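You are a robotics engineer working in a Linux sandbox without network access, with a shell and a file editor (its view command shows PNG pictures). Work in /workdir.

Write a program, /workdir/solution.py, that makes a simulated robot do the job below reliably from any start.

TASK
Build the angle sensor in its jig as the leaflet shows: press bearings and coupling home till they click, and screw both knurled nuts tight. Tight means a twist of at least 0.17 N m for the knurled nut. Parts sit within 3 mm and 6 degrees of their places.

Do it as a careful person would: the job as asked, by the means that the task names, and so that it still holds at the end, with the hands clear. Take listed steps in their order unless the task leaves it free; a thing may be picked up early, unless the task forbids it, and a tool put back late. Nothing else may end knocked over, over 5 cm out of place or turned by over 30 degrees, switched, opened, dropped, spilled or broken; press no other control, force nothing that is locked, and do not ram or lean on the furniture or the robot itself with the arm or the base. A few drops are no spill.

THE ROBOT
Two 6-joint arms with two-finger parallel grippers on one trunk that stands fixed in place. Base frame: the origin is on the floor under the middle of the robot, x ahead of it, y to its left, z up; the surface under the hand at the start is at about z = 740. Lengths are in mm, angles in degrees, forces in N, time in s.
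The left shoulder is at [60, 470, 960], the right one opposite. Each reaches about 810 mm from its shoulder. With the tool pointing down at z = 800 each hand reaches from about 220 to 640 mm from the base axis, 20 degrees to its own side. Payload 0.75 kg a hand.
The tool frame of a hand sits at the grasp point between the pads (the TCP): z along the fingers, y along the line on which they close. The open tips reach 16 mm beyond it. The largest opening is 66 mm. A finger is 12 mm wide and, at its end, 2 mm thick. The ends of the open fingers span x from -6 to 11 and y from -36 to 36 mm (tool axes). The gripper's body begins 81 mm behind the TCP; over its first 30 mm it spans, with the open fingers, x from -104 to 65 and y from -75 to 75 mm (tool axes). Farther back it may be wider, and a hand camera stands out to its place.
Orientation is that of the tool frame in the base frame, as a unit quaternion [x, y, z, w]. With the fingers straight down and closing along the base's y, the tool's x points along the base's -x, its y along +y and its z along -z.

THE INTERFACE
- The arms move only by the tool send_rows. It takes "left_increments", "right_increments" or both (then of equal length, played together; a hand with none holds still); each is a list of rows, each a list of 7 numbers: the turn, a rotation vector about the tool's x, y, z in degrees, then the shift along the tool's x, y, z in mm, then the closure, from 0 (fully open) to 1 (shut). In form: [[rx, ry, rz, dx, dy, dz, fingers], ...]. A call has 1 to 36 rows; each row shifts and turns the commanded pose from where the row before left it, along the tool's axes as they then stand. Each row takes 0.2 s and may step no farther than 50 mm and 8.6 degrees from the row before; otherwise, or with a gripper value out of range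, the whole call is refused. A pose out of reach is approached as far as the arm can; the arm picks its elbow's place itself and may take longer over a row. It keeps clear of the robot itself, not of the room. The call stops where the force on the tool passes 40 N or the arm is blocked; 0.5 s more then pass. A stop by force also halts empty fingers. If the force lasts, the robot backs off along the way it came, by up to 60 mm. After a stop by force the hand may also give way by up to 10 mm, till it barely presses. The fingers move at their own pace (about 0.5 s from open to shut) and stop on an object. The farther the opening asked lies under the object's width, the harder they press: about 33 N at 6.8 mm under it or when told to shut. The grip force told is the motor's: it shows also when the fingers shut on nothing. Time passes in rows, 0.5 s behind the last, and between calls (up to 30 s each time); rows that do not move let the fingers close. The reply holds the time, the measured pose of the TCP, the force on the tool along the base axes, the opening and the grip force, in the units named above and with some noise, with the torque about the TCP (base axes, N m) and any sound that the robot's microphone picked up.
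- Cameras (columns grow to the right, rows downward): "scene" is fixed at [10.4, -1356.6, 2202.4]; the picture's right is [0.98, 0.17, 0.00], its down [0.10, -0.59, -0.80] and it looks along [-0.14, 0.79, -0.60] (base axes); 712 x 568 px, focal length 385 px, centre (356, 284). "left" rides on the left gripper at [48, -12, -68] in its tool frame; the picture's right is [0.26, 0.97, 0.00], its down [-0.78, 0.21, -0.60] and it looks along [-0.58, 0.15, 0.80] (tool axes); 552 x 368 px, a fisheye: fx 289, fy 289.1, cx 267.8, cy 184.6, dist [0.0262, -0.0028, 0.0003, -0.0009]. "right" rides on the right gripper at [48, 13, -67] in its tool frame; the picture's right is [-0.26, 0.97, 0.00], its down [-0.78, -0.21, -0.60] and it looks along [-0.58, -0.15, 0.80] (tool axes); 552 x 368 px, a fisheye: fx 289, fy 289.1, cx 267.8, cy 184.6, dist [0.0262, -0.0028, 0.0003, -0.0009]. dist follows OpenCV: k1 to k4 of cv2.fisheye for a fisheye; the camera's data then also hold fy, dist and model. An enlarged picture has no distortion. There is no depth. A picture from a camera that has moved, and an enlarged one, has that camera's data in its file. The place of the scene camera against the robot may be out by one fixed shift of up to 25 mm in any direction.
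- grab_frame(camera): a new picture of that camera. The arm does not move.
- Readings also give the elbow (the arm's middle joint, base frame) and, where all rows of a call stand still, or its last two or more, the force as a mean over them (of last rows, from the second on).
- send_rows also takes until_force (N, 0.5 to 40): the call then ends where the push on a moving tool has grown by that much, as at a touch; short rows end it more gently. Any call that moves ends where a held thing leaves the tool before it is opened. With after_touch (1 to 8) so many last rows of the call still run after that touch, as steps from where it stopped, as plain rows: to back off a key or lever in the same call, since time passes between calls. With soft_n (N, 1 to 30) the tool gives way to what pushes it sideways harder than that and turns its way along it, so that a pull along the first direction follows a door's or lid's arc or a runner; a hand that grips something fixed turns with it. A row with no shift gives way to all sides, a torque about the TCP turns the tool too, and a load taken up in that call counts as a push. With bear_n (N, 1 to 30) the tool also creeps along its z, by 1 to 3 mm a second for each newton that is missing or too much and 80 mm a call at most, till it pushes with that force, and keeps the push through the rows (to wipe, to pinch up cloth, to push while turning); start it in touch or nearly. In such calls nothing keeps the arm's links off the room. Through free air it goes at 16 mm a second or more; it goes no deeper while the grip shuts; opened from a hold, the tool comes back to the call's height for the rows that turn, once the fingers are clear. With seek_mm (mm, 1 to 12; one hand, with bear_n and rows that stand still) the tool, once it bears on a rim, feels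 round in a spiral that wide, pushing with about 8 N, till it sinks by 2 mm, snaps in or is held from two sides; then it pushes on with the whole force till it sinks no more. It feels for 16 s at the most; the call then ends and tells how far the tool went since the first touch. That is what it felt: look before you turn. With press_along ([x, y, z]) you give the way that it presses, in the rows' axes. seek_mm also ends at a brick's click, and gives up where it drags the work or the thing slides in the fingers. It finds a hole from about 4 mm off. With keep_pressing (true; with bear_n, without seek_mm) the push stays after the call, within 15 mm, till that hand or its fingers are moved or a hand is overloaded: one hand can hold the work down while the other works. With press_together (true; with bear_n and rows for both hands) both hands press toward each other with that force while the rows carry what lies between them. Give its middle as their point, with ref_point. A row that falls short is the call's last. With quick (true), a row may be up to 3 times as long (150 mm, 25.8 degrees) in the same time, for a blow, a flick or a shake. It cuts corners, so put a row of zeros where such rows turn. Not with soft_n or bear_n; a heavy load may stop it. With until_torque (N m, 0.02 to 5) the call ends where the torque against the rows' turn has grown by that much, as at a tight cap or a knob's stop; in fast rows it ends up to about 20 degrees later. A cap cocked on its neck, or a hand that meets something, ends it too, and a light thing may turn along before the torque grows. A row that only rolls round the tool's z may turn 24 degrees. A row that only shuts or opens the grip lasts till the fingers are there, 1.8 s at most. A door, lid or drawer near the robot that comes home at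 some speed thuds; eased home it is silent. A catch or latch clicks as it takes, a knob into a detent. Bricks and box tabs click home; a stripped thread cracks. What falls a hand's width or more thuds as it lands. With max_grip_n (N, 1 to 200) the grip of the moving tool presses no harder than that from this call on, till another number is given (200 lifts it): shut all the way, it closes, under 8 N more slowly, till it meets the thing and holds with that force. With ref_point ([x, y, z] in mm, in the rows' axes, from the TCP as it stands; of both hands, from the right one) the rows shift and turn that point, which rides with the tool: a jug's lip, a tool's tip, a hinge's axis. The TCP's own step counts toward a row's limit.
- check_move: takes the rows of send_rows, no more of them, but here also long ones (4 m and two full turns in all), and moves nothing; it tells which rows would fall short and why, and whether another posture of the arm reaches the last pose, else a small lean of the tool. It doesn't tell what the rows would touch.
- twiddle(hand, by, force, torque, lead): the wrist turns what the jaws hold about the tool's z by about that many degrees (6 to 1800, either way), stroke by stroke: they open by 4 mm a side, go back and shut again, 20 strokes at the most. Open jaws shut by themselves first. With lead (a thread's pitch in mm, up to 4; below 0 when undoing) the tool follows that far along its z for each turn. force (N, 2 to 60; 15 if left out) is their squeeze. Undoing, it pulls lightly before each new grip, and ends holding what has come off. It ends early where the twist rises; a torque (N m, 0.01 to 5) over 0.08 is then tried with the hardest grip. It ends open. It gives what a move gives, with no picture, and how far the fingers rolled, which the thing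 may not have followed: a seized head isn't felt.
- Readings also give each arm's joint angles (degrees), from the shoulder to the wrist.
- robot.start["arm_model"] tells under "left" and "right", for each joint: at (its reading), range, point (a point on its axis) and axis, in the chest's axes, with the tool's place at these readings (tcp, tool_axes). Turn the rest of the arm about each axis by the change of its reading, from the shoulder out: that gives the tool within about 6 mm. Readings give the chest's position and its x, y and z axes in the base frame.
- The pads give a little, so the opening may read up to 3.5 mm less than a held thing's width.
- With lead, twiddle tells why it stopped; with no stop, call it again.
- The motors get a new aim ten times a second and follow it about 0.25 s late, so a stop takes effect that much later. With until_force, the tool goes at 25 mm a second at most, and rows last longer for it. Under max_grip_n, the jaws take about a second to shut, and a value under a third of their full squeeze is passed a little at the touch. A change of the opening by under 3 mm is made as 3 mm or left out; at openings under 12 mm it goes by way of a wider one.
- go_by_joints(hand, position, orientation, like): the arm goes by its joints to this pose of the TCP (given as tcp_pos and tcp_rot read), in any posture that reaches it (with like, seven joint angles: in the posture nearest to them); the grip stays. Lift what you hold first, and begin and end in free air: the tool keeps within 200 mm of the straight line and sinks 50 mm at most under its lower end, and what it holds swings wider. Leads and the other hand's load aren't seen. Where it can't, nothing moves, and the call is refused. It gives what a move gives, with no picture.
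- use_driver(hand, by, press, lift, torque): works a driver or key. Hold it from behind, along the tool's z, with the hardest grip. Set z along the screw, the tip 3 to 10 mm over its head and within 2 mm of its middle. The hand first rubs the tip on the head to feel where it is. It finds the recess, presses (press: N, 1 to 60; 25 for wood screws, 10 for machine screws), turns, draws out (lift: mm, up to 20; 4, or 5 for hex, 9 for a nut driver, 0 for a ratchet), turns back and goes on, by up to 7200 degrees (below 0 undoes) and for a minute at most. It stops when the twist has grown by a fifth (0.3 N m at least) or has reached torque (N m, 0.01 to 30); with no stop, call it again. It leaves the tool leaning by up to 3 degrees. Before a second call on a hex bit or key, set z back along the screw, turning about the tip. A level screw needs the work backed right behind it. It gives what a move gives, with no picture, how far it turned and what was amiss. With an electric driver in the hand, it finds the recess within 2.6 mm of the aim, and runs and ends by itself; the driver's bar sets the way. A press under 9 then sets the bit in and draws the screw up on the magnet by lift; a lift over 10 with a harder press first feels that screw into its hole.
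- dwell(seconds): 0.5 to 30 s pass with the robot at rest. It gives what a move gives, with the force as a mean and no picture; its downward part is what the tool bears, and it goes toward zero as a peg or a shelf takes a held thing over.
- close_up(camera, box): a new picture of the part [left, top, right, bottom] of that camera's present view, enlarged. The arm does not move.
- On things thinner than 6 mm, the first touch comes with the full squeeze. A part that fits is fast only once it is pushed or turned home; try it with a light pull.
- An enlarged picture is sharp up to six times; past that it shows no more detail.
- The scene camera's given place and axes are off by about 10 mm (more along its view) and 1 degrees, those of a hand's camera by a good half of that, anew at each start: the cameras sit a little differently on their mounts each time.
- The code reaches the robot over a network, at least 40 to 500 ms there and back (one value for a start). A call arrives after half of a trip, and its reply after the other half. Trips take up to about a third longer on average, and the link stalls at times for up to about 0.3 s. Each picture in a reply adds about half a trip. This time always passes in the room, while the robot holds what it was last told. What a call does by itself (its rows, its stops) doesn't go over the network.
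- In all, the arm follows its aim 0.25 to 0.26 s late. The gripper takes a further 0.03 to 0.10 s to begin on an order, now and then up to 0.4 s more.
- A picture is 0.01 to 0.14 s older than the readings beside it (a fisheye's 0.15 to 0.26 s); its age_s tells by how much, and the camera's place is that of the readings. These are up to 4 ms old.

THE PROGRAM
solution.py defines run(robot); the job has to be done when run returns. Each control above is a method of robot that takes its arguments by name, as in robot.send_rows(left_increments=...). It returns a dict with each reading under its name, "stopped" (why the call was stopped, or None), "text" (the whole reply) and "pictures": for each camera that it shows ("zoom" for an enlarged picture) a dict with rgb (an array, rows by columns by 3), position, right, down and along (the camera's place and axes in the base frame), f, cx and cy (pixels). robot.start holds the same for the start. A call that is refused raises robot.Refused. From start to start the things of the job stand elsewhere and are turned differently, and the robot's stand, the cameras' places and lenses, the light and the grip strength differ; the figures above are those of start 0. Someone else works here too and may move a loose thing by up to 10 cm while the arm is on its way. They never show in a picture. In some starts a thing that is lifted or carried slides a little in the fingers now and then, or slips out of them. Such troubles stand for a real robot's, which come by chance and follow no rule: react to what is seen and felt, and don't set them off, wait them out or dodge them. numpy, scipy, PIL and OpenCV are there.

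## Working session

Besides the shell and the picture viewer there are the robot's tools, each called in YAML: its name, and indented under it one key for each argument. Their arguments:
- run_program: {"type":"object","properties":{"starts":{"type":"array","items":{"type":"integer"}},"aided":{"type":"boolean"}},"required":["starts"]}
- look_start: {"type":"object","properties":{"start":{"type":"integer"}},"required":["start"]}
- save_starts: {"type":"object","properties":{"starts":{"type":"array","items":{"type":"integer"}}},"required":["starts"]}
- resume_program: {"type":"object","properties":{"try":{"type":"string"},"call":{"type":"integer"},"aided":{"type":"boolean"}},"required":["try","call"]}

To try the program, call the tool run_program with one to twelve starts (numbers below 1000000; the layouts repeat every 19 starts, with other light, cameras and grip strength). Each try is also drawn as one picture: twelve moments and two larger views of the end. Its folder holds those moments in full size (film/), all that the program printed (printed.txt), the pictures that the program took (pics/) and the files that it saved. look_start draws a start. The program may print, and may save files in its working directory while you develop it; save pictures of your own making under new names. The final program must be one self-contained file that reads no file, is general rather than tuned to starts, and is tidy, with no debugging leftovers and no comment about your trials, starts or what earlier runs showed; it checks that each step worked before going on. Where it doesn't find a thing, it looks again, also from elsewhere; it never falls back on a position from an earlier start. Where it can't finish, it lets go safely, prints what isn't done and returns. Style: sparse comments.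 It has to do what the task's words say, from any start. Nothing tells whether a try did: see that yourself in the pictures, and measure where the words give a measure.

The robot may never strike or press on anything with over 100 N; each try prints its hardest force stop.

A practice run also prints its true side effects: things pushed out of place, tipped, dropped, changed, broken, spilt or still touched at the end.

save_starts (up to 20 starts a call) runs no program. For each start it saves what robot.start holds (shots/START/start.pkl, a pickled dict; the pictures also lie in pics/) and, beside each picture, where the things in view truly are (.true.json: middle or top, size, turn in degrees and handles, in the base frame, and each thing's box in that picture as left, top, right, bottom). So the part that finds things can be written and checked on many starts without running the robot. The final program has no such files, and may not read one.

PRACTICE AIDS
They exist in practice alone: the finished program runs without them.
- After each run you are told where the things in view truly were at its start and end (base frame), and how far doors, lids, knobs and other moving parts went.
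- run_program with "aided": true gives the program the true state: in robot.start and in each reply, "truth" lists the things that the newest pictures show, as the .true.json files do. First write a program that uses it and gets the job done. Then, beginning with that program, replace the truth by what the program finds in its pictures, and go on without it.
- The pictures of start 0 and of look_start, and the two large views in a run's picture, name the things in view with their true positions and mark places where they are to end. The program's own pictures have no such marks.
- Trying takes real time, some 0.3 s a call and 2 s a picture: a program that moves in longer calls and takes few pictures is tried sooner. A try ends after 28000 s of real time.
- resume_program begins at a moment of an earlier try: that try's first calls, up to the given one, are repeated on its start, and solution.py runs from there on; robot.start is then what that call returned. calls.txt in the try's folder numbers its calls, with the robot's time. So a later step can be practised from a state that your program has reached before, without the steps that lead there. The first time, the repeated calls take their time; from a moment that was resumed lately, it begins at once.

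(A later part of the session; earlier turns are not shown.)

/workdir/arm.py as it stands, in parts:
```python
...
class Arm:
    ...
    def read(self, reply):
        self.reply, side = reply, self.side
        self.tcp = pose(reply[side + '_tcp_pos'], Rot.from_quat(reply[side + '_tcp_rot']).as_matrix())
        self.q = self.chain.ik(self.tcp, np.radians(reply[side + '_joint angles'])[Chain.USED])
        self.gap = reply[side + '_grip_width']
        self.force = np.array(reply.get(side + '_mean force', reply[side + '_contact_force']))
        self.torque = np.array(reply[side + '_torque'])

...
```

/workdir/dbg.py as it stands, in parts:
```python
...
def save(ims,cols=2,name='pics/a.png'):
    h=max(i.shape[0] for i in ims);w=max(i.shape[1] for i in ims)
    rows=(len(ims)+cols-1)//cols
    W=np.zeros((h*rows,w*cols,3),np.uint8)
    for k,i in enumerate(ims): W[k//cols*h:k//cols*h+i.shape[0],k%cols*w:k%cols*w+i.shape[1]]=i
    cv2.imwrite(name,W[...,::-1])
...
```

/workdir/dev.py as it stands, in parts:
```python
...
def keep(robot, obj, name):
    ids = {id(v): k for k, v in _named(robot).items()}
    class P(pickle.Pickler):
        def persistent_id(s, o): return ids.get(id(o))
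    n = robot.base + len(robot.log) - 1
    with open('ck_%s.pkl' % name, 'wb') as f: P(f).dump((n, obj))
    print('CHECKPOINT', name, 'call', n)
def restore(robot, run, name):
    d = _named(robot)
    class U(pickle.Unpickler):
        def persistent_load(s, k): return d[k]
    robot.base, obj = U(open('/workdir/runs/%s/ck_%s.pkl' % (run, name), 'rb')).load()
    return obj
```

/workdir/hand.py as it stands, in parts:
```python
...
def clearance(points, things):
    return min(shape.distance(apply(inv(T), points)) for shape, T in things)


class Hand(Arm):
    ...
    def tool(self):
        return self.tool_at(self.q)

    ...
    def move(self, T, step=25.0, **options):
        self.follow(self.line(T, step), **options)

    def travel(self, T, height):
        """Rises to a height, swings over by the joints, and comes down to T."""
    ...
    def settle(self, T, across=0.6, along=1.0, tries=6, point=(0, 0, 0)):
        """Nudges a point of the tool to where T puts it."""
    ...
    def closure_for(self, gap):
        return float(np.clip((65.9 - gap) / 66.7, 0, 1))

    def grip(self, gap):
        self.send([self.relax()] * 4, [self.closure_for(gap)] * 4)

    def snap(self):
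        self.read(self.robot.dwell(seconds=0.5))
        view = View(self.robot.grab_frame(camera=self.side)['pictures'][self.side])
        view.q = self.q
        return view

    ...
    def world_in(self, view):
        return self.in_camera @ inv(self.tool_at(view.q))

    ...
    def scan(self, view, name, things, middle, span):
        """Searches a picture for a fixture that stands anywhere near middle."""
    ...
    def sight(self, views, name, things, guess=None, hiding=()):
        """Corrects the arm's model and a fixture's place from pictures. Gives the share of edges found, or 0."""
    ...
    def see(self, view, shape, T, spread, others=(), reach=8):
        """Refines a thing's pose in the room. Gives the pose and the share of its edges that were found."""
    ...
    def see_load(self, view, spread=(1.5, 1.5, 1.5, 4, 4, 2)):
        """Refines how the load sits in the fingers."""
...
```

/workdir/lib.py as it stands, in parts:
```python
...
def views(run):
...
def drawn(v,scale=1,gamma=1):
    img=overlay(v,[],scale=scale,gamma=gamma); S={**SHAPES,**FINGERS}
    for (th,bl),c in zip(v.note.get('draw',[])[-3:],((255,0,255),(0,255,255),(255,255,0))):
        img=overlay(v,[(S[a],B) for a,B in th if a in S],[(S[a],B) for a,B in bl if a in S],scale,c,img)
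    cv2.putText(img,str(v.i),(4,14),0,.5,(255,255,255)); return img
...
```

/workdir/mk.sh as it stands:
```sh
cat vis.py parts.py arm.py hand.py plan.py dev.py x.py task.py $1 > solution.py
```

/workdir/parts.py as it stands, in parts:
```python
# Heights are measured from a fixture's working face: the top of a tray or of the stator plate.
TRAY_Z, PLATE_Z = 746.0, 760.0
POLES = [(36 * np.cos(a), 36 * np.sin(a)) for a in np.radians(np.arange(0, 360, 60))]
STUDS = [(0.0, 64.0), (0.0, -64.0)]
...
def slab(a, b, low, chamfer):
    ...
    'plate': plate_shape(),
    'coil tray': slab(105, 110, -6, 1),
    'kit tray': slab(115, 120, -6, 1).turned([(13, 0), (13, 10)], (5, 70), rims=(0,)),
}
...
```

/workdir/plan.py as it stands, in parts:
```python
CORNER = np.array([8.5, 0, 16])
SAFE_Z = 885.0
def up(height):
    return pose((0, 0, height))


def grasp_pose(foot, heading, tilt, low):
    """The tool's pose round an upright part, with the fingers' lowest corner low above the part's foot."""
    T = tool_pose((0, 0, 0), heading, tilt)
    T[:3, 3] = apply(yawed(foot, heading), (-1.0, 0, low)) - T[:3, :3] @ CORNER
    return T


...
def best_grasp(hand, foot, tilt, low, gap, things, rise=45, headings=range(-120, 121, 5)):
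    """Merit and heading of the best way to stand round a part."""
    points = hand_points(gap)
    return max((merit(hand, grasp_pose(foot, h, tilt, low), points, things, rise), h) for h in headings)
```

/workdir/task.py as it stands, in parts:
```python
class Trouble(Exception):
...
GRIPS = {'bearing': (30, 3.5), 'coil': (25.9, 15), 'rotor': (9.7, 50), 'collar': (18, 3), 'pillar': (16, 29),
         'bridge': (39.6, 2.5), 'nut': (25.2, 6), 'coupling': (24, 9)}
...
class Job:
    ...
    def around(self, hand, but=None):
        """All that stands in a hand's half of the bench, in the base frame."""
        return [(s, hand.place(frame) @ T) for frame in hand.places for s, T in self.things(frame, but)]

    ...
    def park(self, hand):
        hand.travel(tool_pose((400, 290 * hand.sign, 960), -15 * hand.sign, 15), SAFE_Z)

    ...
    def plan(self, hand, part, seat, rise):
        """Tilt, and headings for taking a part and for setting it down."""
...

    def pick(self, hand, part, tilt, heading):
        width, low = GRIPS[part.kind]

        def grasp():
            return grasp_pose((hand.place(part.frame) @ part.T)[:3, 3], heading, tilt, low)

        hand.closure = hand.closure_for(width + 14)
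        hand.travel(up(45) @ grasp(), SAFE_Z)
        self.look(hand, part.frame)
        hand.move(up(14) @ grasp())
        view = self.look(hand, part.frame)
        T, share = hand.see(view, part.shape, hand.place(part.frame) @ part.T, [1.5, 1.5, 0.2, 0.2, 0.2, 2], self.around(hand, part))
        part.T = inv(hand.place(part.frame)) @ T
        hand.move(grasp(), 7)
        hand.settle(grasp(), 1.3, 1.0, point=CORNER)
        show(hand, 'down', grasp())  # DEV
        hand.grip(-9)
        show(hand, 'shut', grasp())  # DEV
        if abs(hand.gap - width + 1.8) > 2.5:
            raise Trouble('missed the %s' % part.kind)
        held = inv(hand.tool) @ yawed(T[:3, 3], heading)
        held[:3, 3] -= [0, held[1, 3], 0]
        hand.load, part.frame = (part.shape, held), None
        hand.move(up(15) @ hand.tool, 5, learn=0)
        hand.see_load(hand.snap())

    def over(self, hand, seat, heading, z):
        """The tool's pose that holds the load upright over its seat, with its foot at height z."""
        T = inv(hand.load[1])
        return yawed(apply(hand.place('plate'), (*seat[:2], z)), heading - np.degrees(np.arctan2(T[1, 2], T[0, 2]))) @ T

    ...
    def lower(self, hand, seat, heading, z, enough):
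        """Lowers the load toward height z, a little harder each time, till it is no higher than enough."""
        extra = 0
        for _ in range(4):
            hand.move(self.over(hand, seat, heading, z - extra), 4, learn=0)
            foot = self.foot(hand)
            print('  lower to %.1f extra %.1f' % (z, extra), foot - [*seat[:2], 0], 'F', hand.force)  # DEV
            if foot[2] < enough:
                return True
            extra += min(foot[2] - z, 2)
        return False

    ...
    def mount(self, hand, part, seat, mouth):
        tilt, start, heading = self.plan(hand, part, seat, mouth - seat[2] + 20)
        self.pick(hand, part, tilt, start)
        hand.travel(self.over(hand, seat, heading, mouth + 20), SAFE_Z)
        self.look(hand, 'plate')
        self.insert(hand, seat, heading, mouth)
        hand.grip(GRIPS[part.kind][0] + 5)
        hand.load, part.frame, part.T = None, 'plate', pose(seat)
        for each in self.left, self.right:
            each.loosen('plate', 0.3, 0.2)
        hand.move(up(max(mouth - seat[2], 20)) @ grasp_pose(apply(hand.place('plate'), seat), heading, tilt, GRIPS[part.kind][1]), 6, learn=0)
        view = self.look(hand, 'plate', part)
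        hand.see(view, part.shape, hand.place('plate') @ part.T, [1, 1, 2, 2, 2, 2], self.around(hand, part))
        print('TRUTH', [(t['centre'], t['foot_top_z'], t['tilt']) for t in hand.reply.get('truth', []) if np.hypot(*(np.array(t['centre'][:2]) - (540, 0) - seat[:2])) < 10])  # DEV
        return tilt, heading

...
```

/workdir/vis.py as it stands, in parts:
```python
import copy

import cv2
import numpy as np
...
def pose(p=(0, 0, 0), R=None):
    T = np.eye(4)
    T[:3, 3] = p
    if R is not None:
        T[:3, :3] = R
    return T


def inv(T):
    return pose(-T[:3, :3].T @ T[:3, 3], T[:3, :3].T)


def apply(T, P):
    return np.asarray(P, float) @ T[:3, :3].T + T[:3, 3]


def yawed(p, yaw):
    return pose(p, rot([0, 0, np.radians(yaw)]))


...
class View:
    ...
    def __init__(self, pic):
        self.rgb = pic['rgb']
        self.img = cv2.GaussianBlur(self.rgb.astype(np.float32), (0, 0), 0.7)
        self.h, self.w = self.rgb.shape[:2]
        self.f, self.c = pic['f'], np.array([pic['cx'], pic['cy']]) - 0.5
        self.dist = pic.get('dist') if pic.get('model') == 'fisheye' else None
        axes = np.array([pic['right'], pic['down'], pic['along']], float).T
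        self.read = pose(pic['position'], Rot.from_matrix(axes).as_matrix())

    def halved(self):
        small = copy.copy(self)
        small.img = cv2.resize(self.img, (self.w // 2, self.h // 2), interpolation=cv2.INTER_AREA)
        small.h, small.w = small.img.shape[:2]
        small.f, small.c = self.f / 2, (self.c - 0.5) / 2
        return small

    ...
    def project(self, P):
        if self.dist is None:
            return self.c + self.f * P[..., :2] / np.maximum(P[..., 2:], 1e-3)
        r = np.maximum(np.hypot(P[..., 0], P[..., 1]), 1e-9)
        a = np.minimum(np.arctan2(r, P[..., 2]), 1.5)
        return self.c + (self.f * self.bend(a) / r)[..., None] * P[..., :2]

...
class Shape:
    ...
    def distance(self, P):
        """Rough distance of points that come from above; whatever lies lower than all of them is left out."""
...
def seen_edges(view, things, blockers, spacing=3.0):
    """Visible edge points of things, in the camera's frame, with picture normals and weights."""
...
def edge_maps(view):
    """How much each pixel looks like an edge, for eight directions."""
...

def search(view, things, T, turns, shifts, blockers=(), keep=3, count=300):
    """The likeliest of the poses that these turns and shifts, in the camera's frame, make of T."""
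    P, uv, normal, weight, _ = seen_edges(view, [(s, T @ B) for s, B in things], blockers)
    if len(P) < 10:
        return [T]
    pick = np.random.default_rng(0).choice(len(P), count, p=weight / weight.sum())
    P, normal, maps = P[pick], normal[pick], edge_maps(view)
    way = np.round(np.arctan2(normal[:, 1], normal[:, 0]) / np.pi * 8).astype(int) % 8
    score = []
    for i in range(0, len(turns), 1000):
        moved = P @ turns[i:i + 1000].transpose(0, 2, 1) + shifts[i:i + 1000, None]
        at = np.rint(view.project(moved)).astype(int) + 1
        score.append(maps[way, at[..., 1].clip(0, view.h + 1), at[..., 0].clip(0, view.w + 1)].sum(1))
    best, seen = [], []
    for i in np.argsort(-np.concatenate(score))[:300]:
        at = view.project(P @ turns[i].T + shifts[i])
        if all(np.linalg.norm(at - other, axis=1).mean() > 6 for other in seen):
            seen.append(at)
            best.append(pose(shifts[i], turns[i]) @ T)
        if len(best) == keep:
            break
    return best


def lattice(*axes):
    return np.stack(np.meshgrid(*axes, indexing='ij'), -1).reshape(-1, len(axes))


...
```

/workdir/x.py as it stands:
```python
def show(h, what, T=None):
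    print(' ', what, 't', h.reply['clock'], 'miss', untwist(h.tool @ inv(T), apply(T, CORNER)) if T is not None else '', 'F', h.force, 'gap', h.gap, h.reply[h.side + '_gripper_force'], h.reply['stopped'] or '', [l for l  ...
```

View /workdir/pics/a.png

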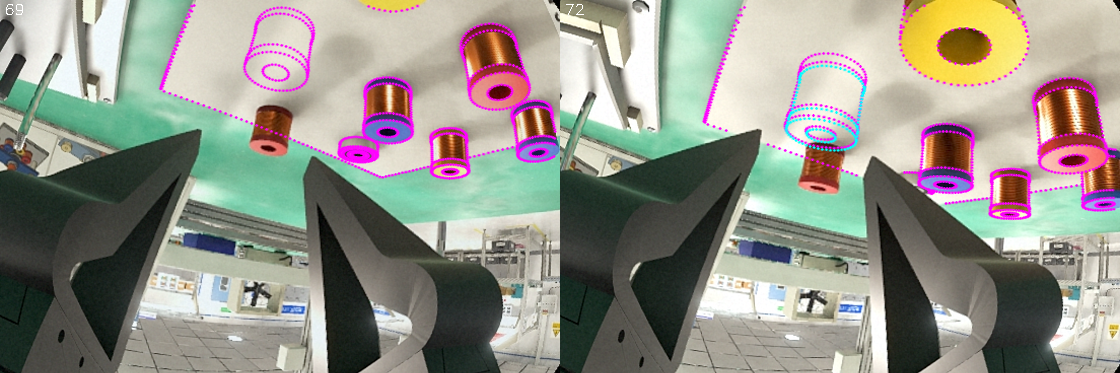

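```bash
cd /workdir; python - <<'E'
s=open('vis.py').read()
s=s.replace('''import copy

import cv2''','''import copy

import cv2''')
s=s.replace('''        self.read = pose(pic['position'], Rot.from_matrix(axes).as_matrix())
''','''        self.read = pose(pic['position'], Rot.from_matrix(axes).as_matrix())
        self.maps = None
''')
s=s.replace('''        small.f, small.c = self.f / 2, (self.c - 0.5) / 2
''','''        small.f, small.c, small.maps = self.f / 2, (self.c - 0.5) / 2, None
''')
a=s.index('def search('); b=s.index('def lattice')
s=s[:a]+'''def outline(view, things, T, blockers, count):
    """A fair sample of the visible edge points, and the direction of each in the picture."""
    P, _, normal, weight, _ = seen_edges(view, [(s, T @ B) for s, B in things], blockers)
    if len(P) < 10:
        return None, None
    pick = np.searchsorted(np.cumsum(weight), (np.arange(count) + 0.5) / count * weight.sum())
    return P[pick], np.round(np.arctan2(normal[pick, 1], normal[pick, 0]) / np.pi * 8).astype(int) % 8


def likeness(view, P, way):
    """How well each set of points lies on edges of the picture."""
    if view.maps is None:
        view.maps = edge_maps(view)
    at = np.rint(view.project(P)).astype(int) + 1
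    return view.maps[way, at[..., 1].clip(0, view.h + 1), at[..., 0].clip(0, view.w + 1)].mean(1)


def search(view, things, T, turns, shifts, blockers=(), keep=3, count=300):
    """The likeliest of the poses that these turns and shifts, in the camera's frame, make of T."""
    P, way = outline(view, things, T, blockers, count)
    if P is None:
        return [T]
    score = [likeness(view, P @ turns[i:i + 1000].transpose(0, 2, 1) + shifts[i:i + 1000, None], way)
             for i in range(0, len(turns), 1000)]
    best, seen = [], []
    for i in np.argsort(-np.concatenate(score))[:300]:
        at = view.project(P @ turns[i].T + shifts[i])
        if all(np.linalg.norm(at - other, axis=1).mean() > 6 for other in seen):
            seen.append(at)
            best.append(pose(shifts[i], turns[i]) @ T)
        if len(best) == keep:
            break
    return best


'''+s[b:]
open('vis.py','w').write(s)

s=open('task.py').read()
a=s.index('    def pick('); b=s.index('    def over(')
s=s[:a]+'''    def ground(self, hand, P):
        """Height of the bench or the tray under these points."""
        on_tray = (np.abs(apply(inv(hand.place(hand.tray)), P)[..., :2]) < TRAY_SIZE[hand.tray]).all(-1)
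        return np.where(on_tray, TRAY_Z, TABLE_Z)

    def candidates(self, hand, view, part, near, reach):
        """The likeliest poses in a picture of a part that stands somewhere near a point."""
        W, things, found = hand.world_in(view), [(part.shape, np.eye(4))], []
        taken = np.array([(hand.place(p.frame) @ p.T)[:3, 3] for p in self.parts if p is not part and p.frame in hand.places])
        fine, tiles = np.arange(-17.5, 18, 2.5), np.arange(-reach, reach + 1, 37.5)
        for tile in lattice(tiles, tiles, [0]):
            spots = near + tile + lattice(fine, fine, [0])
            spots[:, 2] = self.ground(hand, spots)
            spots = spots[np.linalg.norm((spots[:, None] - taken)[..., :2], axis=-1).min(1) > 15]
            for yaw in range(0, 180, 3) if part.kind == 'bridge' else [0]:
                middle = spots.mean(0)
                P, way = outline(view, things, W @ yawed(middle, yaw), (), 100)
                if P is not None:
                    score = likeness(view, P + ((spots - middle) @ W[:3, :3].T)[:, None], way)
                    found.append((score.max(), yawed(spots[score.argmax()], yaw)))
        return [T for _, T in sorted(found, key=lambda f: -f[0])[:8]]

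    def find(self, hand, part):
        """Searches for a part that is not where it was, from one place after another."""
        near = (hand.place(part.frame) @ part.T)[:3, 3]
        for shift in (0, 0), (-60, 0), (0, 70), (0, -70), (60, 0):
            spot = (*(near[:2] + shift), 880)
            hand.travel(grasp_pose(spot, best_grasp(hand, spot, 30, 0, 30, [], 0)[1], 30, 0), SAFE_Z)
            view = hand.snap()
            if not hand.sight([view], hand.tray, self.things(hand.tray, part)):
                hand.scan(view, hand.tray, self.things(hand.tray, part), hand.place(hand.tray)[:3, 3], (120, 120))
            guesses = [hand.place(part.frame) @ part.T] + self.candidates(hand, view, part, near, 112.5)
            T, share = max((hand.see(view, part.shape, G, [3, 3, 0.3, 0.3, 0.3, 3], self.around(hand, part), 5)
                            for G in guesses), key=lambda f: f[1])
            print('found', part.kind, T[:3, 3], share)  # DEV
            if share > 0.4:
                part.T = inv(hand.place(part.frame)) @ T
                return
        raise Trouble('the %s is lost' % part.kind)

    def pick(self, hand, part, tilt, heading):
        """Takes a part and lifts it. False if it is not there."""
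        width, low = GRIPS[part.kind]

        def place():
            return hand.place(part.frame) @ part.T

        def grasp():
            return grasp_pose(place()[:3, 3], heading, tilt, low)

        hand.closure = hand.closure_for(width + 14)
        hand.travel(up(45) @ grasp(), SAFE_Z)
        for height in (14, 0):
            view = hand.snap()
            hand.sight([view], part.frame, self.things(part.frame))
            T, share = hand.see(view, part.shape, place(), [2, 2, 0.2, 0.2, 0.2, 2], self.around(hand, part))
            if share < 0.4:
                return False
            part.T = inv(hand.place(part.frame)) @ T
            hand.move(up(height) @ grasp(), 7 + height)
        hand.settle(grasp(), 1.3, 1.0, point=CORNER)
        show(hand, 'down', grasp())  # DEV
        hand.grip(-9)
        show(hand, 'shut', grasp())  # DEV
        if abs(hand.gap - width + 1.8) > 2.5:
            hand.grip(width + 14)
            return False
        held = inv(hand.tool) @ yawed(T[:3, 3], heading)
        held[:3, 3] -= [0, held[1, 3], 0]
        hand.load, part.frame = (part.shape, held), None
        hand.move(up(15) @ hand.tool, 5, learn=0)
        hand.see_load(hand.snap())
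        return True

'''+s[b:]
s=s.replace('''        tilt, start, heading = self.plan(hand, part, seat, mouth - seat[2] + 20)
        self.pick(hand, part, tilt, start)
''','''        for _ in range(4):
            tilt, start, heading = self.plan(hand, part, seat, mouth - seat[2] + 20)
            if self.pick(hand, part, tilt, start):
                break
            self.find(hand, part)
''')
open('task.py','w').write(s)
s=open('parts.py').read()
s=s.replace("TRAY_Z, PLATE_Z = 746.0, 760.0\n","TABLE_Z, TRAY_Z, PLATE_Z = 740.0, 746.0, 760.0\nTRAY_SIZE = {'coil tray': (105, 110), 'kit tray': (115, 120)}\n")
s=s.replace("slab(105, 110, -6, 1)","slab(*TRAY_SIZE['coil tray'], -6, 1)").replace("slab(115, 120, -6, 1)","slab(*TRAY_SIZE['kit tray'], -6, 1)")
open('parts.py','w').write(s)
s=open('hand.py').read()
s=s.replace("return min(shape.distance(apply(inv(T), points)) for shape, T in things)","return min([99] + [shape.distance(apply(inv(T), points)) for shape, T in things])")
open('hand.py','w').write(s)
E
cat > e.py <<'E'
@logged
def run(robot):
    j = restore(robot, '023_start1', 'bearing'); L, R, P = j.left, j.right, j.parts
    for k, i in ((5, 3), (0, 5), (4, 4), (1, 2), (3, 0), (2, 1)):
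        j.mount(L, P[i], (*POLES[k], 0), 30); keep(robot, j, 'coil%d' % k)
    j.park(L); keep(robot, j, 'coils')
E
sh mk.sh e.py
```

```text
(no output)
```

resume_program:
  try: "023_start1"
  call: 66
  aided: true

```text
start 1: the program ran to its end; ended at 358 s after 171 calls; force stops 0; side effects: none; picture: runs/024_start1/film.png
truly, at the start (base frame, mm): red coil middle [403.0, 236.0, 759.0], turned -88.0 degrees; yellow coil middle [463.0, 306.0, 759.0], turned -88.0 degrees; blue coil middle [401.0, 304.0, 759.0], turned -88.0 degrees; red coil middle [467.0, 170.0, 759.0], turned -88.0 degrees; yellow coil middle [405.0, 168.0, 759.0], turned -88.0 degrees; blue coil middle [465.0, 238.0, 759.0], turned -88.0 degrees; sensor rotor middle [519.0, -235.0, 784.0], turned -88.0 degrees; brass collar middle [451.0, -288.0, 751.0], turned -88.0 degrees; bearing bridge middle [591.0, -302.0, 752.0], turned -88.0 degrees; white pillar middle [523.0, -335.0, 767.0], turned -88.0 degrees; white pillar middle [525.0, -390.0, 767.0], turned -88.0 degrees; ball bearing middle [527.0, 280.0, 750.0], turned -88.0 degrees; knurled nut middle [453.0, -340.0, 753.0], turned -88.0 degrees; ball bearing middle [530.0, 200.0, 750.0], turned -88.0 degrees; knurled nut middle [455.0, -396.0, 753.0], turned -88.0 degrees; shaft coupling middle [448.0, -230.0, 759.0], turned -88.0 degrees
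truly, at the end (base frame, mm): red coil middle [522.0, 32.0, 773.0], turned 162.0 degrees; yellow coil middle [576.0, 1.0, 773.0], turned -38.0 degrees; blue coil middle [559.0, 32.0, 773.0], turned -78.0 degrees; red coil middle [559.0, -31.0, 773.0], turned -40.0 degrees; yellow coil middle [504.0, 1.0, 773.0], turned -128.0 degrees; blue coil middle [522.0, -30.0, 773.0], turned -178.0 degrees; sensor rotor middle [519.0, -235.0, 784.0], turned -88.0 degrees; brass collar middle [451.0, -288.0, 751.0], turned -88.0 degrees; bearing bridge middle [591.0, -302.0, 752.0], turned -88.0 degrees; white pillar middle [523.0, -335.0, 767.0], turned -88.0 degrees; white pillar middle [525.0, -390.0, 767.0], turned -88.0 degrees; ball bearing middle [527.0, 280.0, 750.0], turned -88.0 degrees; knurled nut middle [453.0, -340.0, 753.0], turned -88.0 degrees; ball bearing middle [540.0, 0.0, 765.0], turned -137.0 degrees; knurled nut middle [455.0, -396.0, 753.0], turned -88.0 degrees; shaft coupling middle [448.0, -230.0, 759.0], turned -88.0 degrees
calls 171 real 279 cpu 12
```

```bash
cd /workdir; cat runs/024*/out.txt | sed 's/\] \[.*//' | grep -v 'load share 0.[5-9]\|sight.*share 0.[5-9].*odd [0-9]\.\|shut\|down t' | cut -c1-150 | head -150
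```

```text
plan coil [[  2.99  35.   -95.   -40.     9.88   0.84]
 [  4.27  40.    20.   -30.     9.85   1.92]
 [  3.98  45.    15.   -20.     9.76   1.69]]
  see share 0.02 [-0.25  0.93  0.   -0.   -0.   -0.  
  see share 0.00 [ 0.03  0.06  0.   -0.    0.   -0.  
  see share 0.60 [ 0.3  -1.14 -0.03  0.01 -0.    0.  
  see share 0.31 [-0.43 -1.6  -0.01  0.01  0.   -0.  
  see share 0.25 [ 0.72  2.14 -0.01 -0.   -0.    0.  
  see share 0.28 [-0.84  2.05  0.01 -0.01 -0.01  0.  
  see share 0.04 [ 0.04 -0.32 -0.    0.   -0.    0.  
  see share 0.07 [-0.39 -2.02 -0.02  0.   -0.    0.  
  see share 0.26 [-1.08  1.68  0.01 -0.01 -0.01  0.  
  see share 0.26 [ 2.    1.4   0.   -0.01 -0.01  0.  
found coil [534.69 213.   745.97] 0.5987233720256001
plan coil [[  2.85  35.   -80.   -40.     9.51   0.79]
 [  4.14  40.   -80.   -30.     9.47   1.87]
 [  3.91  45.    20.   -20.     9.49   1.68]]
  see share 0.66 [-0.06  0.12 -0.02  0.02 -0.01  0.  
  see share 0.65 [-0.05 -0.   -0.05  0.   -0.01  0.  
  hover [-0.14 -0.48 35.98] 138.6
  lower to 26.0 extra 0.0 [-0.47  0.51 25.74] F [ 0.9 -1.1  2.4]
  lower to 0.0 extra 0.0 [-0.95  0.86 -0.13] F [-5.4  5.7  2.6]
  sight plate share 0.64 odd 12.8 [-0.62  0.84  0.31  0.06  0.01 -0.09
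  see share 0.67 [ 1.04 -0.81 -0.22 -0.38 -0.63 -0.  
TRUTH [([558.0, -31.0, 773.0], [760.0, 786.0], 0)]
CHECKPOINT coil5 call 97
plan coil [[  4.86  35.    65.   -35.     9.9    2.4 ]
 [  5.73  40.   -85.   -35.     9.9    3.12]
 [  2.89  45.   -80.   -75.     9.9    0.76]]
  see share 0.65 [ 0.05  0.    0.    0.   -0.04 -0.  
  see share 0.69 [ 0.04 -0.11 -0.01 -0.01 -0.01  0.  
  hover [-0.23  0.13 33.65] 177.0
  lower to 26.0 extra 0.0 [ 1.41  0.34 27.63] F [-1.2 -1.5  3.2]
  lower to 26.0 extra 1.6 [ 0.54  0.24 24.28] F [-0.7 -0.9  0.7]
  lower to 0.0 extra 0.0 [0.14 0.46 1.18] F [-1.5  0.6  1.4]
  see share 0.69 [ 0.51  0.12 -0.27 -0.37 -0.56  0.  
TRUTH [([576.0, 1.0, 773.0], [760.0, 786.0], 0)]
CHECKPOINT coil0 call 122
plan coil [[  7.75  30.    50.   -40.     9.9    4.8 ]
 [ 10.11  35.    45.   -45.     9.9    6.78]
 [  8.8   40.    35.   -65.     9.9    5.69]
 [  8.77  45.   -85.   -70.     9.9    5.66]]
  see share 0.72 [ 0.19  0.16 -0.07  0.04 -0.04  0.  
  see share 0.71 [ 0.25  0.27 -0.13  0.05 -0.05  0.  
  hover [-0.27 -0.38 34.63] 215.4
  lower to 26.0 extra 0.0 [ 0.92 -0.44 27.05] F [-2.2  2.2  1.2]
  lower to 0.0 extra 0.0 [0.16 0.12 1.46] F [-0.3  0.3  1.2]
  lower to 0.0 extra 1.5 [-0.13  0.19  1.15] F [-1.   0.1  2.2]
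  see share 0.66 [ 0.59 -0.83 -0.76 -1.37 -0.3   0.  
TRUTH [([521.0, -30.0, 773.0], [760.0, 786.0], 0)]
CHECKPOINT coil4 call 148
plan coil [[  8.61  30.    85.   -40.     9.9    5.52]
 [  8.11  35.    75.   -75.     9.9    5.11]
 [  9.12  40.    70.   -75.     9.9    5.95]
 [  9.28  45.   -85.   -75.     9.9    6.08]]
  see share 0.70 [ 0.08 -0.31 -0.07 -0.05 -0.03  0.  
  see share 0.71 [ 0.03 -0.7  -0.12 -0.07 -0.   -0.  
  hover [-0.26 -0.02 35.13] 253.7
  lower to 26.0 extra 0.0 [-0.31 -0.26 25.74] F [-0.5  0.8  1.6]
  lower to 0.0 extra 0.0 [ 0.1  -0.27  0.17] F [-6.2  3.1  1.4]
  see share 0.69 [ 0.55 -0.92 -0.06 -0.7   0.06  0.  
TRUTH [([558.0, 32.0, 773.0], [760.0, 786.0], 0)]
CHECKPOINT coil1 call 173
plan coil [[ 11.7   30.    40.   -20.     9.9    8.1 ]
 [ 12.18  35.    35.   -20.     9.9    8.5 ]
 [ 12.17  40.    30.   -15.     9.9    8.49]
 [ 12.36  45.    25.   -15.     9.9    8.65]]
  see share 0.71 [-0.05 -0.06  0.03  0.03  0.02 -0.  
  see share 0.69 [ 0.04  0.02 -0.01  0.01  0.01  0.  
  hover [-0.    0.37 33.91] 296.4
  lower to 26.0 extra 0.0 [ 1.13 -0.13 28.28] F [-2.8  4.2  1.3]
  lower to 26.0 extra 2.0 [ 0.85 -0.45 27.74] F [-1.2 -0.3  4.2]
  lower to 26.0 extra 3.7 [ 0.07 -0.21 24.77] F [-0.3 -1.4  0.6]
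  lower to 0.0 extra 0.0 [ 0.99 -0.78  1.72] F [-5.3  2.9  2.9]
  lower to 0.0 extra 1.7 [ 0.73 -0.16 -0.06] F [-0.6 -2.4  2.4]
  see share 0.62 [ 0.16  0.09 -0.02  0.12 -0.23  0.  
TRUTH [([504.0, 0.0, 773.0], [760.0, 786.0], 0)]
CHECKPOINT coil3 call 205
plan coil [[  5.74  30.    75.   -35.     9.9    3.13]
 [  4.9   35.    65.   -35.     9.9    2.43]
 [  3.87  40.    55.   -95.     9.9    1.58]
 [  3.7   45.    45.   -95.     9.9    1.43]]
  see share 0.65 [ 0.02  0.   -0.   -0.01 -0.04  0.  
  see share 0.69 [-0.02 -0.05 -0.   -0.02  0.01  0.  
  hover [-0.18 -1.53 35.54] 344.1
  lower to 26.0 extra 0.0 [-0.19  1.08 28.3 ] F [-0.7 -0.6  2.4]
  lower to 26.0 extra 2.0 [-0.06 -0.05 25.66] F [-3.5  2.5  1.1]
  lower to 0.0 extra 0.0 [-0.63  0.44  0.71] F [ 0.2 -1.2  0.9]
  see share 0.63 [ 0.58 -0.12 -0.17 -0.73 -0.76  0.  
TRUTH [([522.0, 32.0, 773.0], [760.0, 786.0], 0)]
CHECKPOINT coil2 call 236
CHECKPOINT coils call 237
```

```bash
cd /workdir; cat > e.py <<'E'
@logged
def run(robot):
    j = restore(robot, '024_start1', 'coils'); L, R, P = j.left, j.right, j.parts
    R.read(robot.dwell(seconds=0.5))
    j.mount(R, P[14], (0, 0, -1), 9); keep(robot, j, 'rotor')
    j.mount(R, P[10], (0, 0, 28), 69); keep(robot, j, 'collar')
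    j.mount(R, P[13], (*STUDS[0], 0), 59.3); keep(robot, j, 'pillar0')
    j.mount(R, P[12], (*STUDS[1], 0), 59.3); keep(robot, j, 'pillar1')
E
sh mk.sh e.py; cat > o.sh <<'E'
cat runs/$1*/out.txt | sed 's/\] \[ *[0-9.]* .*\]$//' | grep -v 'load share 0.[5-9]\|sight.*share 0.[5-9].*odd [0-9]\.\|shut\|down t' | cut -c1-160 | tail -${2:-100}
E
```

```text
(no output)
```

resume_program:
  try: "024_start1"
  call: 237
  aided: true

```text
start 1: the program ran to its end; ended at 469 s after 86 calls; force stops 0; side effects: rs rotor is still touched; picture: runs/025_start1/film.png
truly, at the start (base frame, mm): red coil middle [403.0, 236.0, 759.0], turned -88.0 degrees; yellow coil middle [463.0, 306.0, 759.0], turned -88.0 degrees; blue coil middle [401.0, 304.0, 759.0], turned -88.0 degrees; red coil middle [467.0, 170.0, 759.0], turned -88.0 degrees; yellow coil middle [405.0, 168.0, 759.0], turned -88.0 degrees; blue coil middle [465.0, 238.0, 759.0], turned -88.0 degrees; sensor rotor middle [519.0, -235.0, 784.0], turned -88.0 degrees; brass collar middle [451.0, -288.0, 751.0], turned -88.0 degrees; bearing bridge middle [591.0, -302.0, 752.0], turned -88.0 degrees; white pillar middle [523.0, -335.0, 767.0], turned -88.0 degrees; white pillar middle [525.0, -390.0, 767.0], turned -88.0 degrees; ball bearing middle [527.0, 280.0, 750.0], turned -88.0 degrees; knurled nut middle [453.0, -340.0, 753.0], turned -88.0 degrees; ball bearing middle [530.0, 200.0, 750.0], turned -88.0 degrees; knurled nut middle [455.0, -396.0, 753.0], turned -88.0 degrees; shaft coupling middle [448.0, -230.0, 759.0], turned -88.0 degrees
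truly, at the end (base frame, mm): red coil middle [522.0, 32.0, 773.0], turned 162.0 degrees; yellow coil middle [576.0, 1.0, 773.0], turned -38.0 degrees; blue coil middle [559.0, 32.0, 773.0], turned -78.0 degrees; red coil middle [559.0, -31.0, 773.0], turned -40.0 degrees; yellow coil middle [504.0, 1.0, 773.0], turned -128.0 degrees; blue coil middle [522.0, -31.0, 773.0], turned -178.0 degrees; sensor rotor middle [541.0, 1.0, 797.0], turned -145.0 degrees; bearing bridge middle [591.0, -302.0, 752.0], turned -88.0 degrees; white pillar middle [522.0, -335.0, 767.0], turned -88.0 degrees; white pillar middle [525.0, -390.0, 767.0], turned -88.0 degrees; ball bearing middle [527.0, 280.0, 750.0], turned -88.0 degrees; ball bearing middle [540.0, 0.0, 765.0], turned -137.0 degrees; shaft coupling middle [448.0, -230.0, 759.0], turned -88.0 degrees; stator plate middle [540.0, 0.0, 784.0], turned -90.0 degrees; coil holder middle [461.0, 238.0, 743.0], turned -88.0 degrees; leaflet middle [852.0, 5.0, 873.0], turned -102.0 degrees
EXC Traceback (most recent call last):
  File "solution.py", line 797, in run
    try: main(R)
         ~~~~^^^
  File "solution.py", line 1038, in run
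    j.mount(R, P[14], (0, 0, -1), 9); keep(robot, j, 'rotor')
    ~~~~~~~^^^^^^^^^^^^^^^^^^^^^^^^^
  File "solution.py", line 1004, in mount
    self.insert(hand, seat, heading, mouth)
    ~~~~~~~~~~~^^^^^^^^^^^^^^^^^^^^^^^^^^^^
  File "solution.py", line 994, in insert
    raise Trouble('it would not go in')
<run_path>.Trouble: it would not go in

calls 86 real 206 cpu 3
```

```bash
cd /workdir; sh o.sh 025
```

```text
plan rotor [[11.38 30.   95.   45.    9.9   7.83]
 [12.41 35.   95.   45.    9.9   8.69]
 [12.34 40.   90.   25.    9.9   8.63]
 [12.3  45.   90.   75.    9.9   8.6 ]]
  see share 0.55 [ 0.06  0.05  0.03 -0.   -0.   -0.  
  see share 0.59 [ 0.03  0.12 -0.04  0.02 -0.01  0.  
  hover [-1.63 -0.71 10.65] 392.4
  lower to 5.0 extra 0.0 [ 0.28 -0.39  5.55] F [-0.5 -1.5 -0.6]
  lower to -1.0 extra 0.0 [1.   0.59 1.54] F [-2.5 -2.2  2.5]
  lower to -1.0 extra 2.0 [1.58 1.21 1.53] F [-2.  -1.8  4. ]
  lower to -1.0 extra 4.0 [1.87 1.31 1.43] F [-2.6 -1.4  4.5]
  lower to -1.0 extra 6.0 [3.03 2.24 1.43] F [-2.1 -3.4  5.5]
  hover [-0.14 -0.31 14.28] 401.9
  lower to 5.0 extra 0.0 [ 0.75 -0.01  5.71] F [ 0.6 -0.6  0.2]
  lower to -1.0 extra 0.0 [ 1.1  -0.02  1.29] F [ 0.6 -1.   1.7]
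  lower to -1.0 extra 2.0 [1.2  0.17 1.18] F [-2.5 -2.5  4.6]
  lower to -1.0 extra 4.0 [2.15 1.37 1.45] F [-0.8 -1.8  4.1]
  lower to -1.0 extra 6.0 [2.62 1.95 1.56] F [-4.  -3.7  5.8]
  hover [ 0.14  0.12 13.74] 416.7
  lower to 5.0 extra 0.0 [1.18 1.53 8.65] F [0.3 0.3 0.2]
  lower to 5.0 extra 2.0 [1.08 1.98 7.86] F [-0.2 -1.6  3.9]
  lower to 5.0 extra 4.0 [1.84 2.06 7.35] F [-0.9 -1.7  2.9]
  lower to 5.0 extra 6.0 [1.91 1.6  6.84] F [-5.5 -5.9  2.2]
  hover [-0.32  2.17 15.03] 432.3
  lower to 5.0 extra 0.0 [-0.04  1.05  7.09] F [ 1.2 -0.5  0.6]
  lower to 5.0 extra 2.0 [ 0.21 -0.02  4.77] F [ 0.5 -0.1 -0.2]
  lower to -1.0 extra 0.0 [0.57 0.32 1.48] F [-3.4 -3.  -0.5]
  lower to -1.0 extra 2.0 [1.2  0.81 1.25] F [-0.2 -1.1  4. ]
  lower to -1.0 extra 4.0 [1.88 1.34 1.26] F [-0.8 -0.3  6. ]
  lower to -1.0 extra 6.0 [2.49 1.44 1.07] F [-1.2 -0.1  5.6]
  hover [ 0.2  -0.21 14.99] 448.3
  lower to 5.0 extra 0.0 [ 0.4  -0.11  4.67] F [ 0.1  1.7 -0.4]
  lower to -1.0 extra 0.0 [0.42 0.   1.67] F [-2.9 -2.9  2.9]
  lower to -1.0 extra 2.0 [1.03 0.36 1.56] F [-4.1 -3.7  4.9]
  lower to -1.0 extra 4.0 [1.77 1.19 1.56] F [-2.9 -2.3  5.4]
  lower to -1.0 extra 6.0 [2.13 1.78 1.58] F [-7.5 -7.5  7.2]
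  hover [ 0.28  0.11 13.56] 460.5
  lower to 5.0 extra 0.0 [0.46 0.35 7.24] F [1.3 1.  0.4]
  lower to 5.0 extra 2.0 [0.04 0.09 4.03] F [-4.1 -4.8 -1.7]
  lower to -1.0 extra 0.0 [1.64 1.09 2.98] F [-3.9 -4.3  0.9]
  lower to -1.0 extra 2.0 [1.59 1.4  1.32] F [-1.  -0.9  3.2]
  lower to -1.0 extra 4.0 [1.7  1.55 1.22] F [-2.3 -2.7  6.3]
  lower to -1.0 extra 6.0 [2.74 2.29 1.31] F [-6.6 -6.4  4.2]
Traceback (most recent call last):
  File "solution.py", line 797, in run
    try: main(R)
         ~~~~^^^
  File "solution.py", line 1038, in run
    j.mount(R, P[14], (0, 0, -1), 9); keep(robot, j, 'rotor')
    ~~~~~~~^^^^^^^^^^^^^^^^^^^^^^^^^
  File "solution.py", line 1004, in mount
    self.insert(hand, seat, heading, mouth)
    ~~~~~~~~~~~^^^^^^^^^^^^^^^^^^^^^^^^^^^^
  File "solution.py", line 994, in insert
    raise Trouble('it would not go in')
<run_path>.Trouble: it would not go in
```

```bash
cd /workdir; python - <<'E'
s=open('task.py').read()
s=s.replace('''        extra = 0
        for _ in range(4):
            hand.move(self.over(hand, seat, heading, z - extra), 4, learn=0)
''','''        extra, back = 0, (hand.chain.points[1] - hand.tool[:3, 3]) * [1, 1, 0]
        for _ in range(4):
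            hand.move(pose(0.35 * extra * back / np.linalg.norm(back)) @ self.over(hand, seat, heading, z - extra), 4, learn=0)
''')
open('task.py','w').write(s)
E
sed -i 's/(0, 0, -1), 9/(0, 0, 2), 9/; s/(0, 0, 28), 69/(0, 0, 31), 72/' e.py; sh mk.sh e.py
```

```text
(no output)
```

resume_program:
  try: "024_start1"
  call: 237
  aided: true

```text
start 1: the program ran to its end; ended at 521 s after 109 calls; force stops 0; side effects: none; picture: runs/026_start1/film.png
truly, at the start (base frame, mm): red coil middle [403.0, 236.0, 759.0], turned -88.0 degrees; yellow coil middle [463.0, 306.0, 759.0], turned -88.0 degrees; blue coil middle [401.0, 304.0, 759.0], turned -88.0 degrees; red coil middle [467.0, 170.0, 759.0], turned -88.0 degrees; yellow coil middle [405.0, 168.0, 759.0], turned -88.0 degrees; blue coil middle [465.0, 238.0, 759.0], turned -88.0 degrees; sensor rotor middle [519.0, -235.0, 784.0], turned -88.0 degrees; brass collar middle [451.0, -288.0, 751.0], turned -88.0 degrees; bearing bridge middle [591.0, -302.0, 752.0], turned -88.0 degrees; white pillar middle [523.0, -335.0, 767.0], turned -88.0 degrees; white pillar middle [525.0, -390.0, 767.0], turned -88.0 degrees; ball bearing middle [527.0, 280.0, 750.0], turned -88.0 degrees; knurled nut middle [453.0, -340.0, 753.0], turned -88.0 degrees; ball bearing middle [530.0, 200.0, 750.0], turned -88.0 degrees; knurled nut middle [455.0, -396.0, 753.0], turned -88.0 degrees; shaft coupling middle [448.0, -230.0, 759.0], turned -88.0 degrees
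truly, at the end (base frame, mm): red coil middle [522.0, 32.0, 773.0], turned 162.0 degrees; yellow coil middle [576.0, 1.0, 773.0], turned -38.0 degrees; blue coil middle [559.0, 31.0, 773.0], turned -78.0 degrees; red coil middle [559.0, -31.0, 773.0], turned -40.0 degrees; yellow coil middle [504.0, 1.0, 773.0], turned -128.0 degrees; blue coil middle [522.0, -30.0, 773.0], turned -178.0 degrees; sensor rotor middle [540.0, 1.0, 797.0], turned -139.0 degrees; brass collar middle [541.0, 1.0, 796.0], turned -148.0 degrees; bearing bridge middle [592.0, -302.0, 752.0], turned -88.0 degrees; white pillar middle [541.0, 65.0, 781.0], turned -9.0 degrees; white pillar middle [541.0, -64.0, 781.0], turned -122.0 degrees; ball bearing middle [527.0, 280.0, 750.0], turned -88.0 degrees; knurled nut middle [453.0, -340.0, 753.0], turned -88.0 degrees; ball bearing middle [540.0, 0.0, 765.0], turned -137.0 degrees; knurled nut middle [455.0, -396.0, 753.0], turned -88.0 degrees; shaft coupling middle [449.0, -230.0, 759.0], turned -88.0 degrees
calls 109 real 197 cpu 7
```

```bash
cd /workdir; sh o.sh 026
```

```text
plan rotor [[11.3  30.   95.   45.    9.9   7.76]
 [12.45 35.   95.   45.    9.9   8.72]
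 [12.38 40.   90.   25.    9.9   8.66]
 [12.33 45.   90.   75.    9.9   8.63]]
  see share 0.56 [ 0.07  0.03  0.02 -0.01 -0.02 -0.  
  see share 0.59 [ 0.05  0.14 -0.06  0.03  0.    0.  
  hover [ 0.9   0.88 15.96] 391.9
  lower to 5.0 extra 0.0 [ 0.71 -0.05  5.63] F [0.8 0.3 0.4]
  lower to 2.0 extra 0.0 [0.15 0.42 3.73] F [-3.8 -3.5 -0.4]
  lower to 2.0 extra 1.7 [1.   0.15 1.52] F [0.6 1.4 5.6]
  sight plate share 0.47 odd 3.5 [ 0.43 -0.02  0.32 -0.04 -0.04  0.04
  see share 0.62 [ 0.06  0.05 -0.08  0.21 -0.11  0.  
TRUTH [([540.0, 0.0, 797.0], [762.0, 832.0], 0), ([540.0, 0.0, 765.0], [760.0, 769.0], 0)]
CHECKPOINT rotor call 268
plan collar [[ 10.38  30.   115.    45.     9.9    7.  ]
 [ 11.76  35.   105.    45.     9.9    8.15]
 [ 11.71  40.   100.    25.     9.9    8.11]
 [ 11.49  45.   -20.    20.     9.33   8.02]]
  see share 0.54 [-0.02  0.07 -0.02 -0.01  0.    0.  
  see share 0.59 [-0.    0.02 -0.03 -0.01  0.    0.  
  hover [ 0.05  0.47 76.17] 429.3
  lower to 68.0 extra 0.0 [-1.02 -1.14 65.83] F [-3.  -2.5  0.7]
  lower to 31.0 extra 0.0 [ 0.81  0.65 31.12] F [-0.2  0.6  2.4]
  see share 0.67 [ 0.25  0.09 -0.05  0.09  0.19  0.  
TRUTH [([540.0, 1.0, 797.0], [762.0, 832.0], 0), ([541.0, 1.0, 796.0], [791.0, 801.0], 0), ([540.0, 0.0, 765.0], [760.0, 769.0], 0)]
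CHECKPOINT collar call 292
plan pillar [[  5.38  40.    85.    40.     9.9    2.83]
 [  7.57  45.   -40.    40.     9.9    4.65]]
  see share 0.52 [ 0.02  0.08  0.01  0.02 -0.04 -0.  
  see share 0.60 [-0.04  0.04  0.01  0.01 -0.02 -0.  
  hover [ 0.21 -0.36 64.89] 468.5
  lower to 55.3 extra 0.0 [ 0.12 -0.85 55.22] F [ 0.3 -0.4  1.5]
  lower to 0.0 extra 0.0 [ 0.13 -0.25  0.11] F [-3.3 -5.8  1.8]
  see share 0.61 [-0.02  0.3   0.18 -0.15  0.18 -0.  
TRUTH [([541.0, 65.0, 781.0], [760.0, 802.0], 0)]
CHECKPOINT pillar0 call 319
plan pillar [[12.69 30.   95.   60.    9.9   8.93]
 [12.66 35.   90.   70.    9.9   8.9 ]
 [12.66 40.   85.   75.    9.9   8.9 ]
 [12.66 45.   80.    5.    9.9   8.9 ]]
  see share 0.59 [ 0.08  0.07 -0.01 -0.01 -0.03  0.  
  see share 0.67 [ 0.06 -0.01 -0.03 -0.02 -0.03  0.  
  hover [-0.01  0.21 64.07] 508.8
  lower to 55.3 extra 0.0 [ 1.53 -0.04 57.83] F [-3.5 -3.2  4.5]
  lower to 55.3 extra 2.0 [-0.59 -0.99 52.01] F [1.2 1.8 1.4]
  lower to 0.0 extra 0.0 [ 0.4  -0.07  0.18] F [0.2 0.6 1.7]
  see share 0.67 [ 0.37 -0.55  0.44 -0.22  0.01  0.  
TRUTH [([541.0, -64.0, 781.0], [760.0, 802.0], 0)]
CHECKPOINT pillar1 call 346
```

```bash
cd /workdir; python - <<'E'
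from lib import *
L,V=views('026'); print([v.i for v in V])
save([drawn(V[k],1,.8) for k in (1,2,4,5,7,10,11,16,23)],3)
E
```

```text
[4, 7, 12, 15, 18, 31, 34, 37, 42, 45, 48, 55, 58, 61, 66, 69, 72, 82, 85, 88, 93, 96, 99, 109]
```

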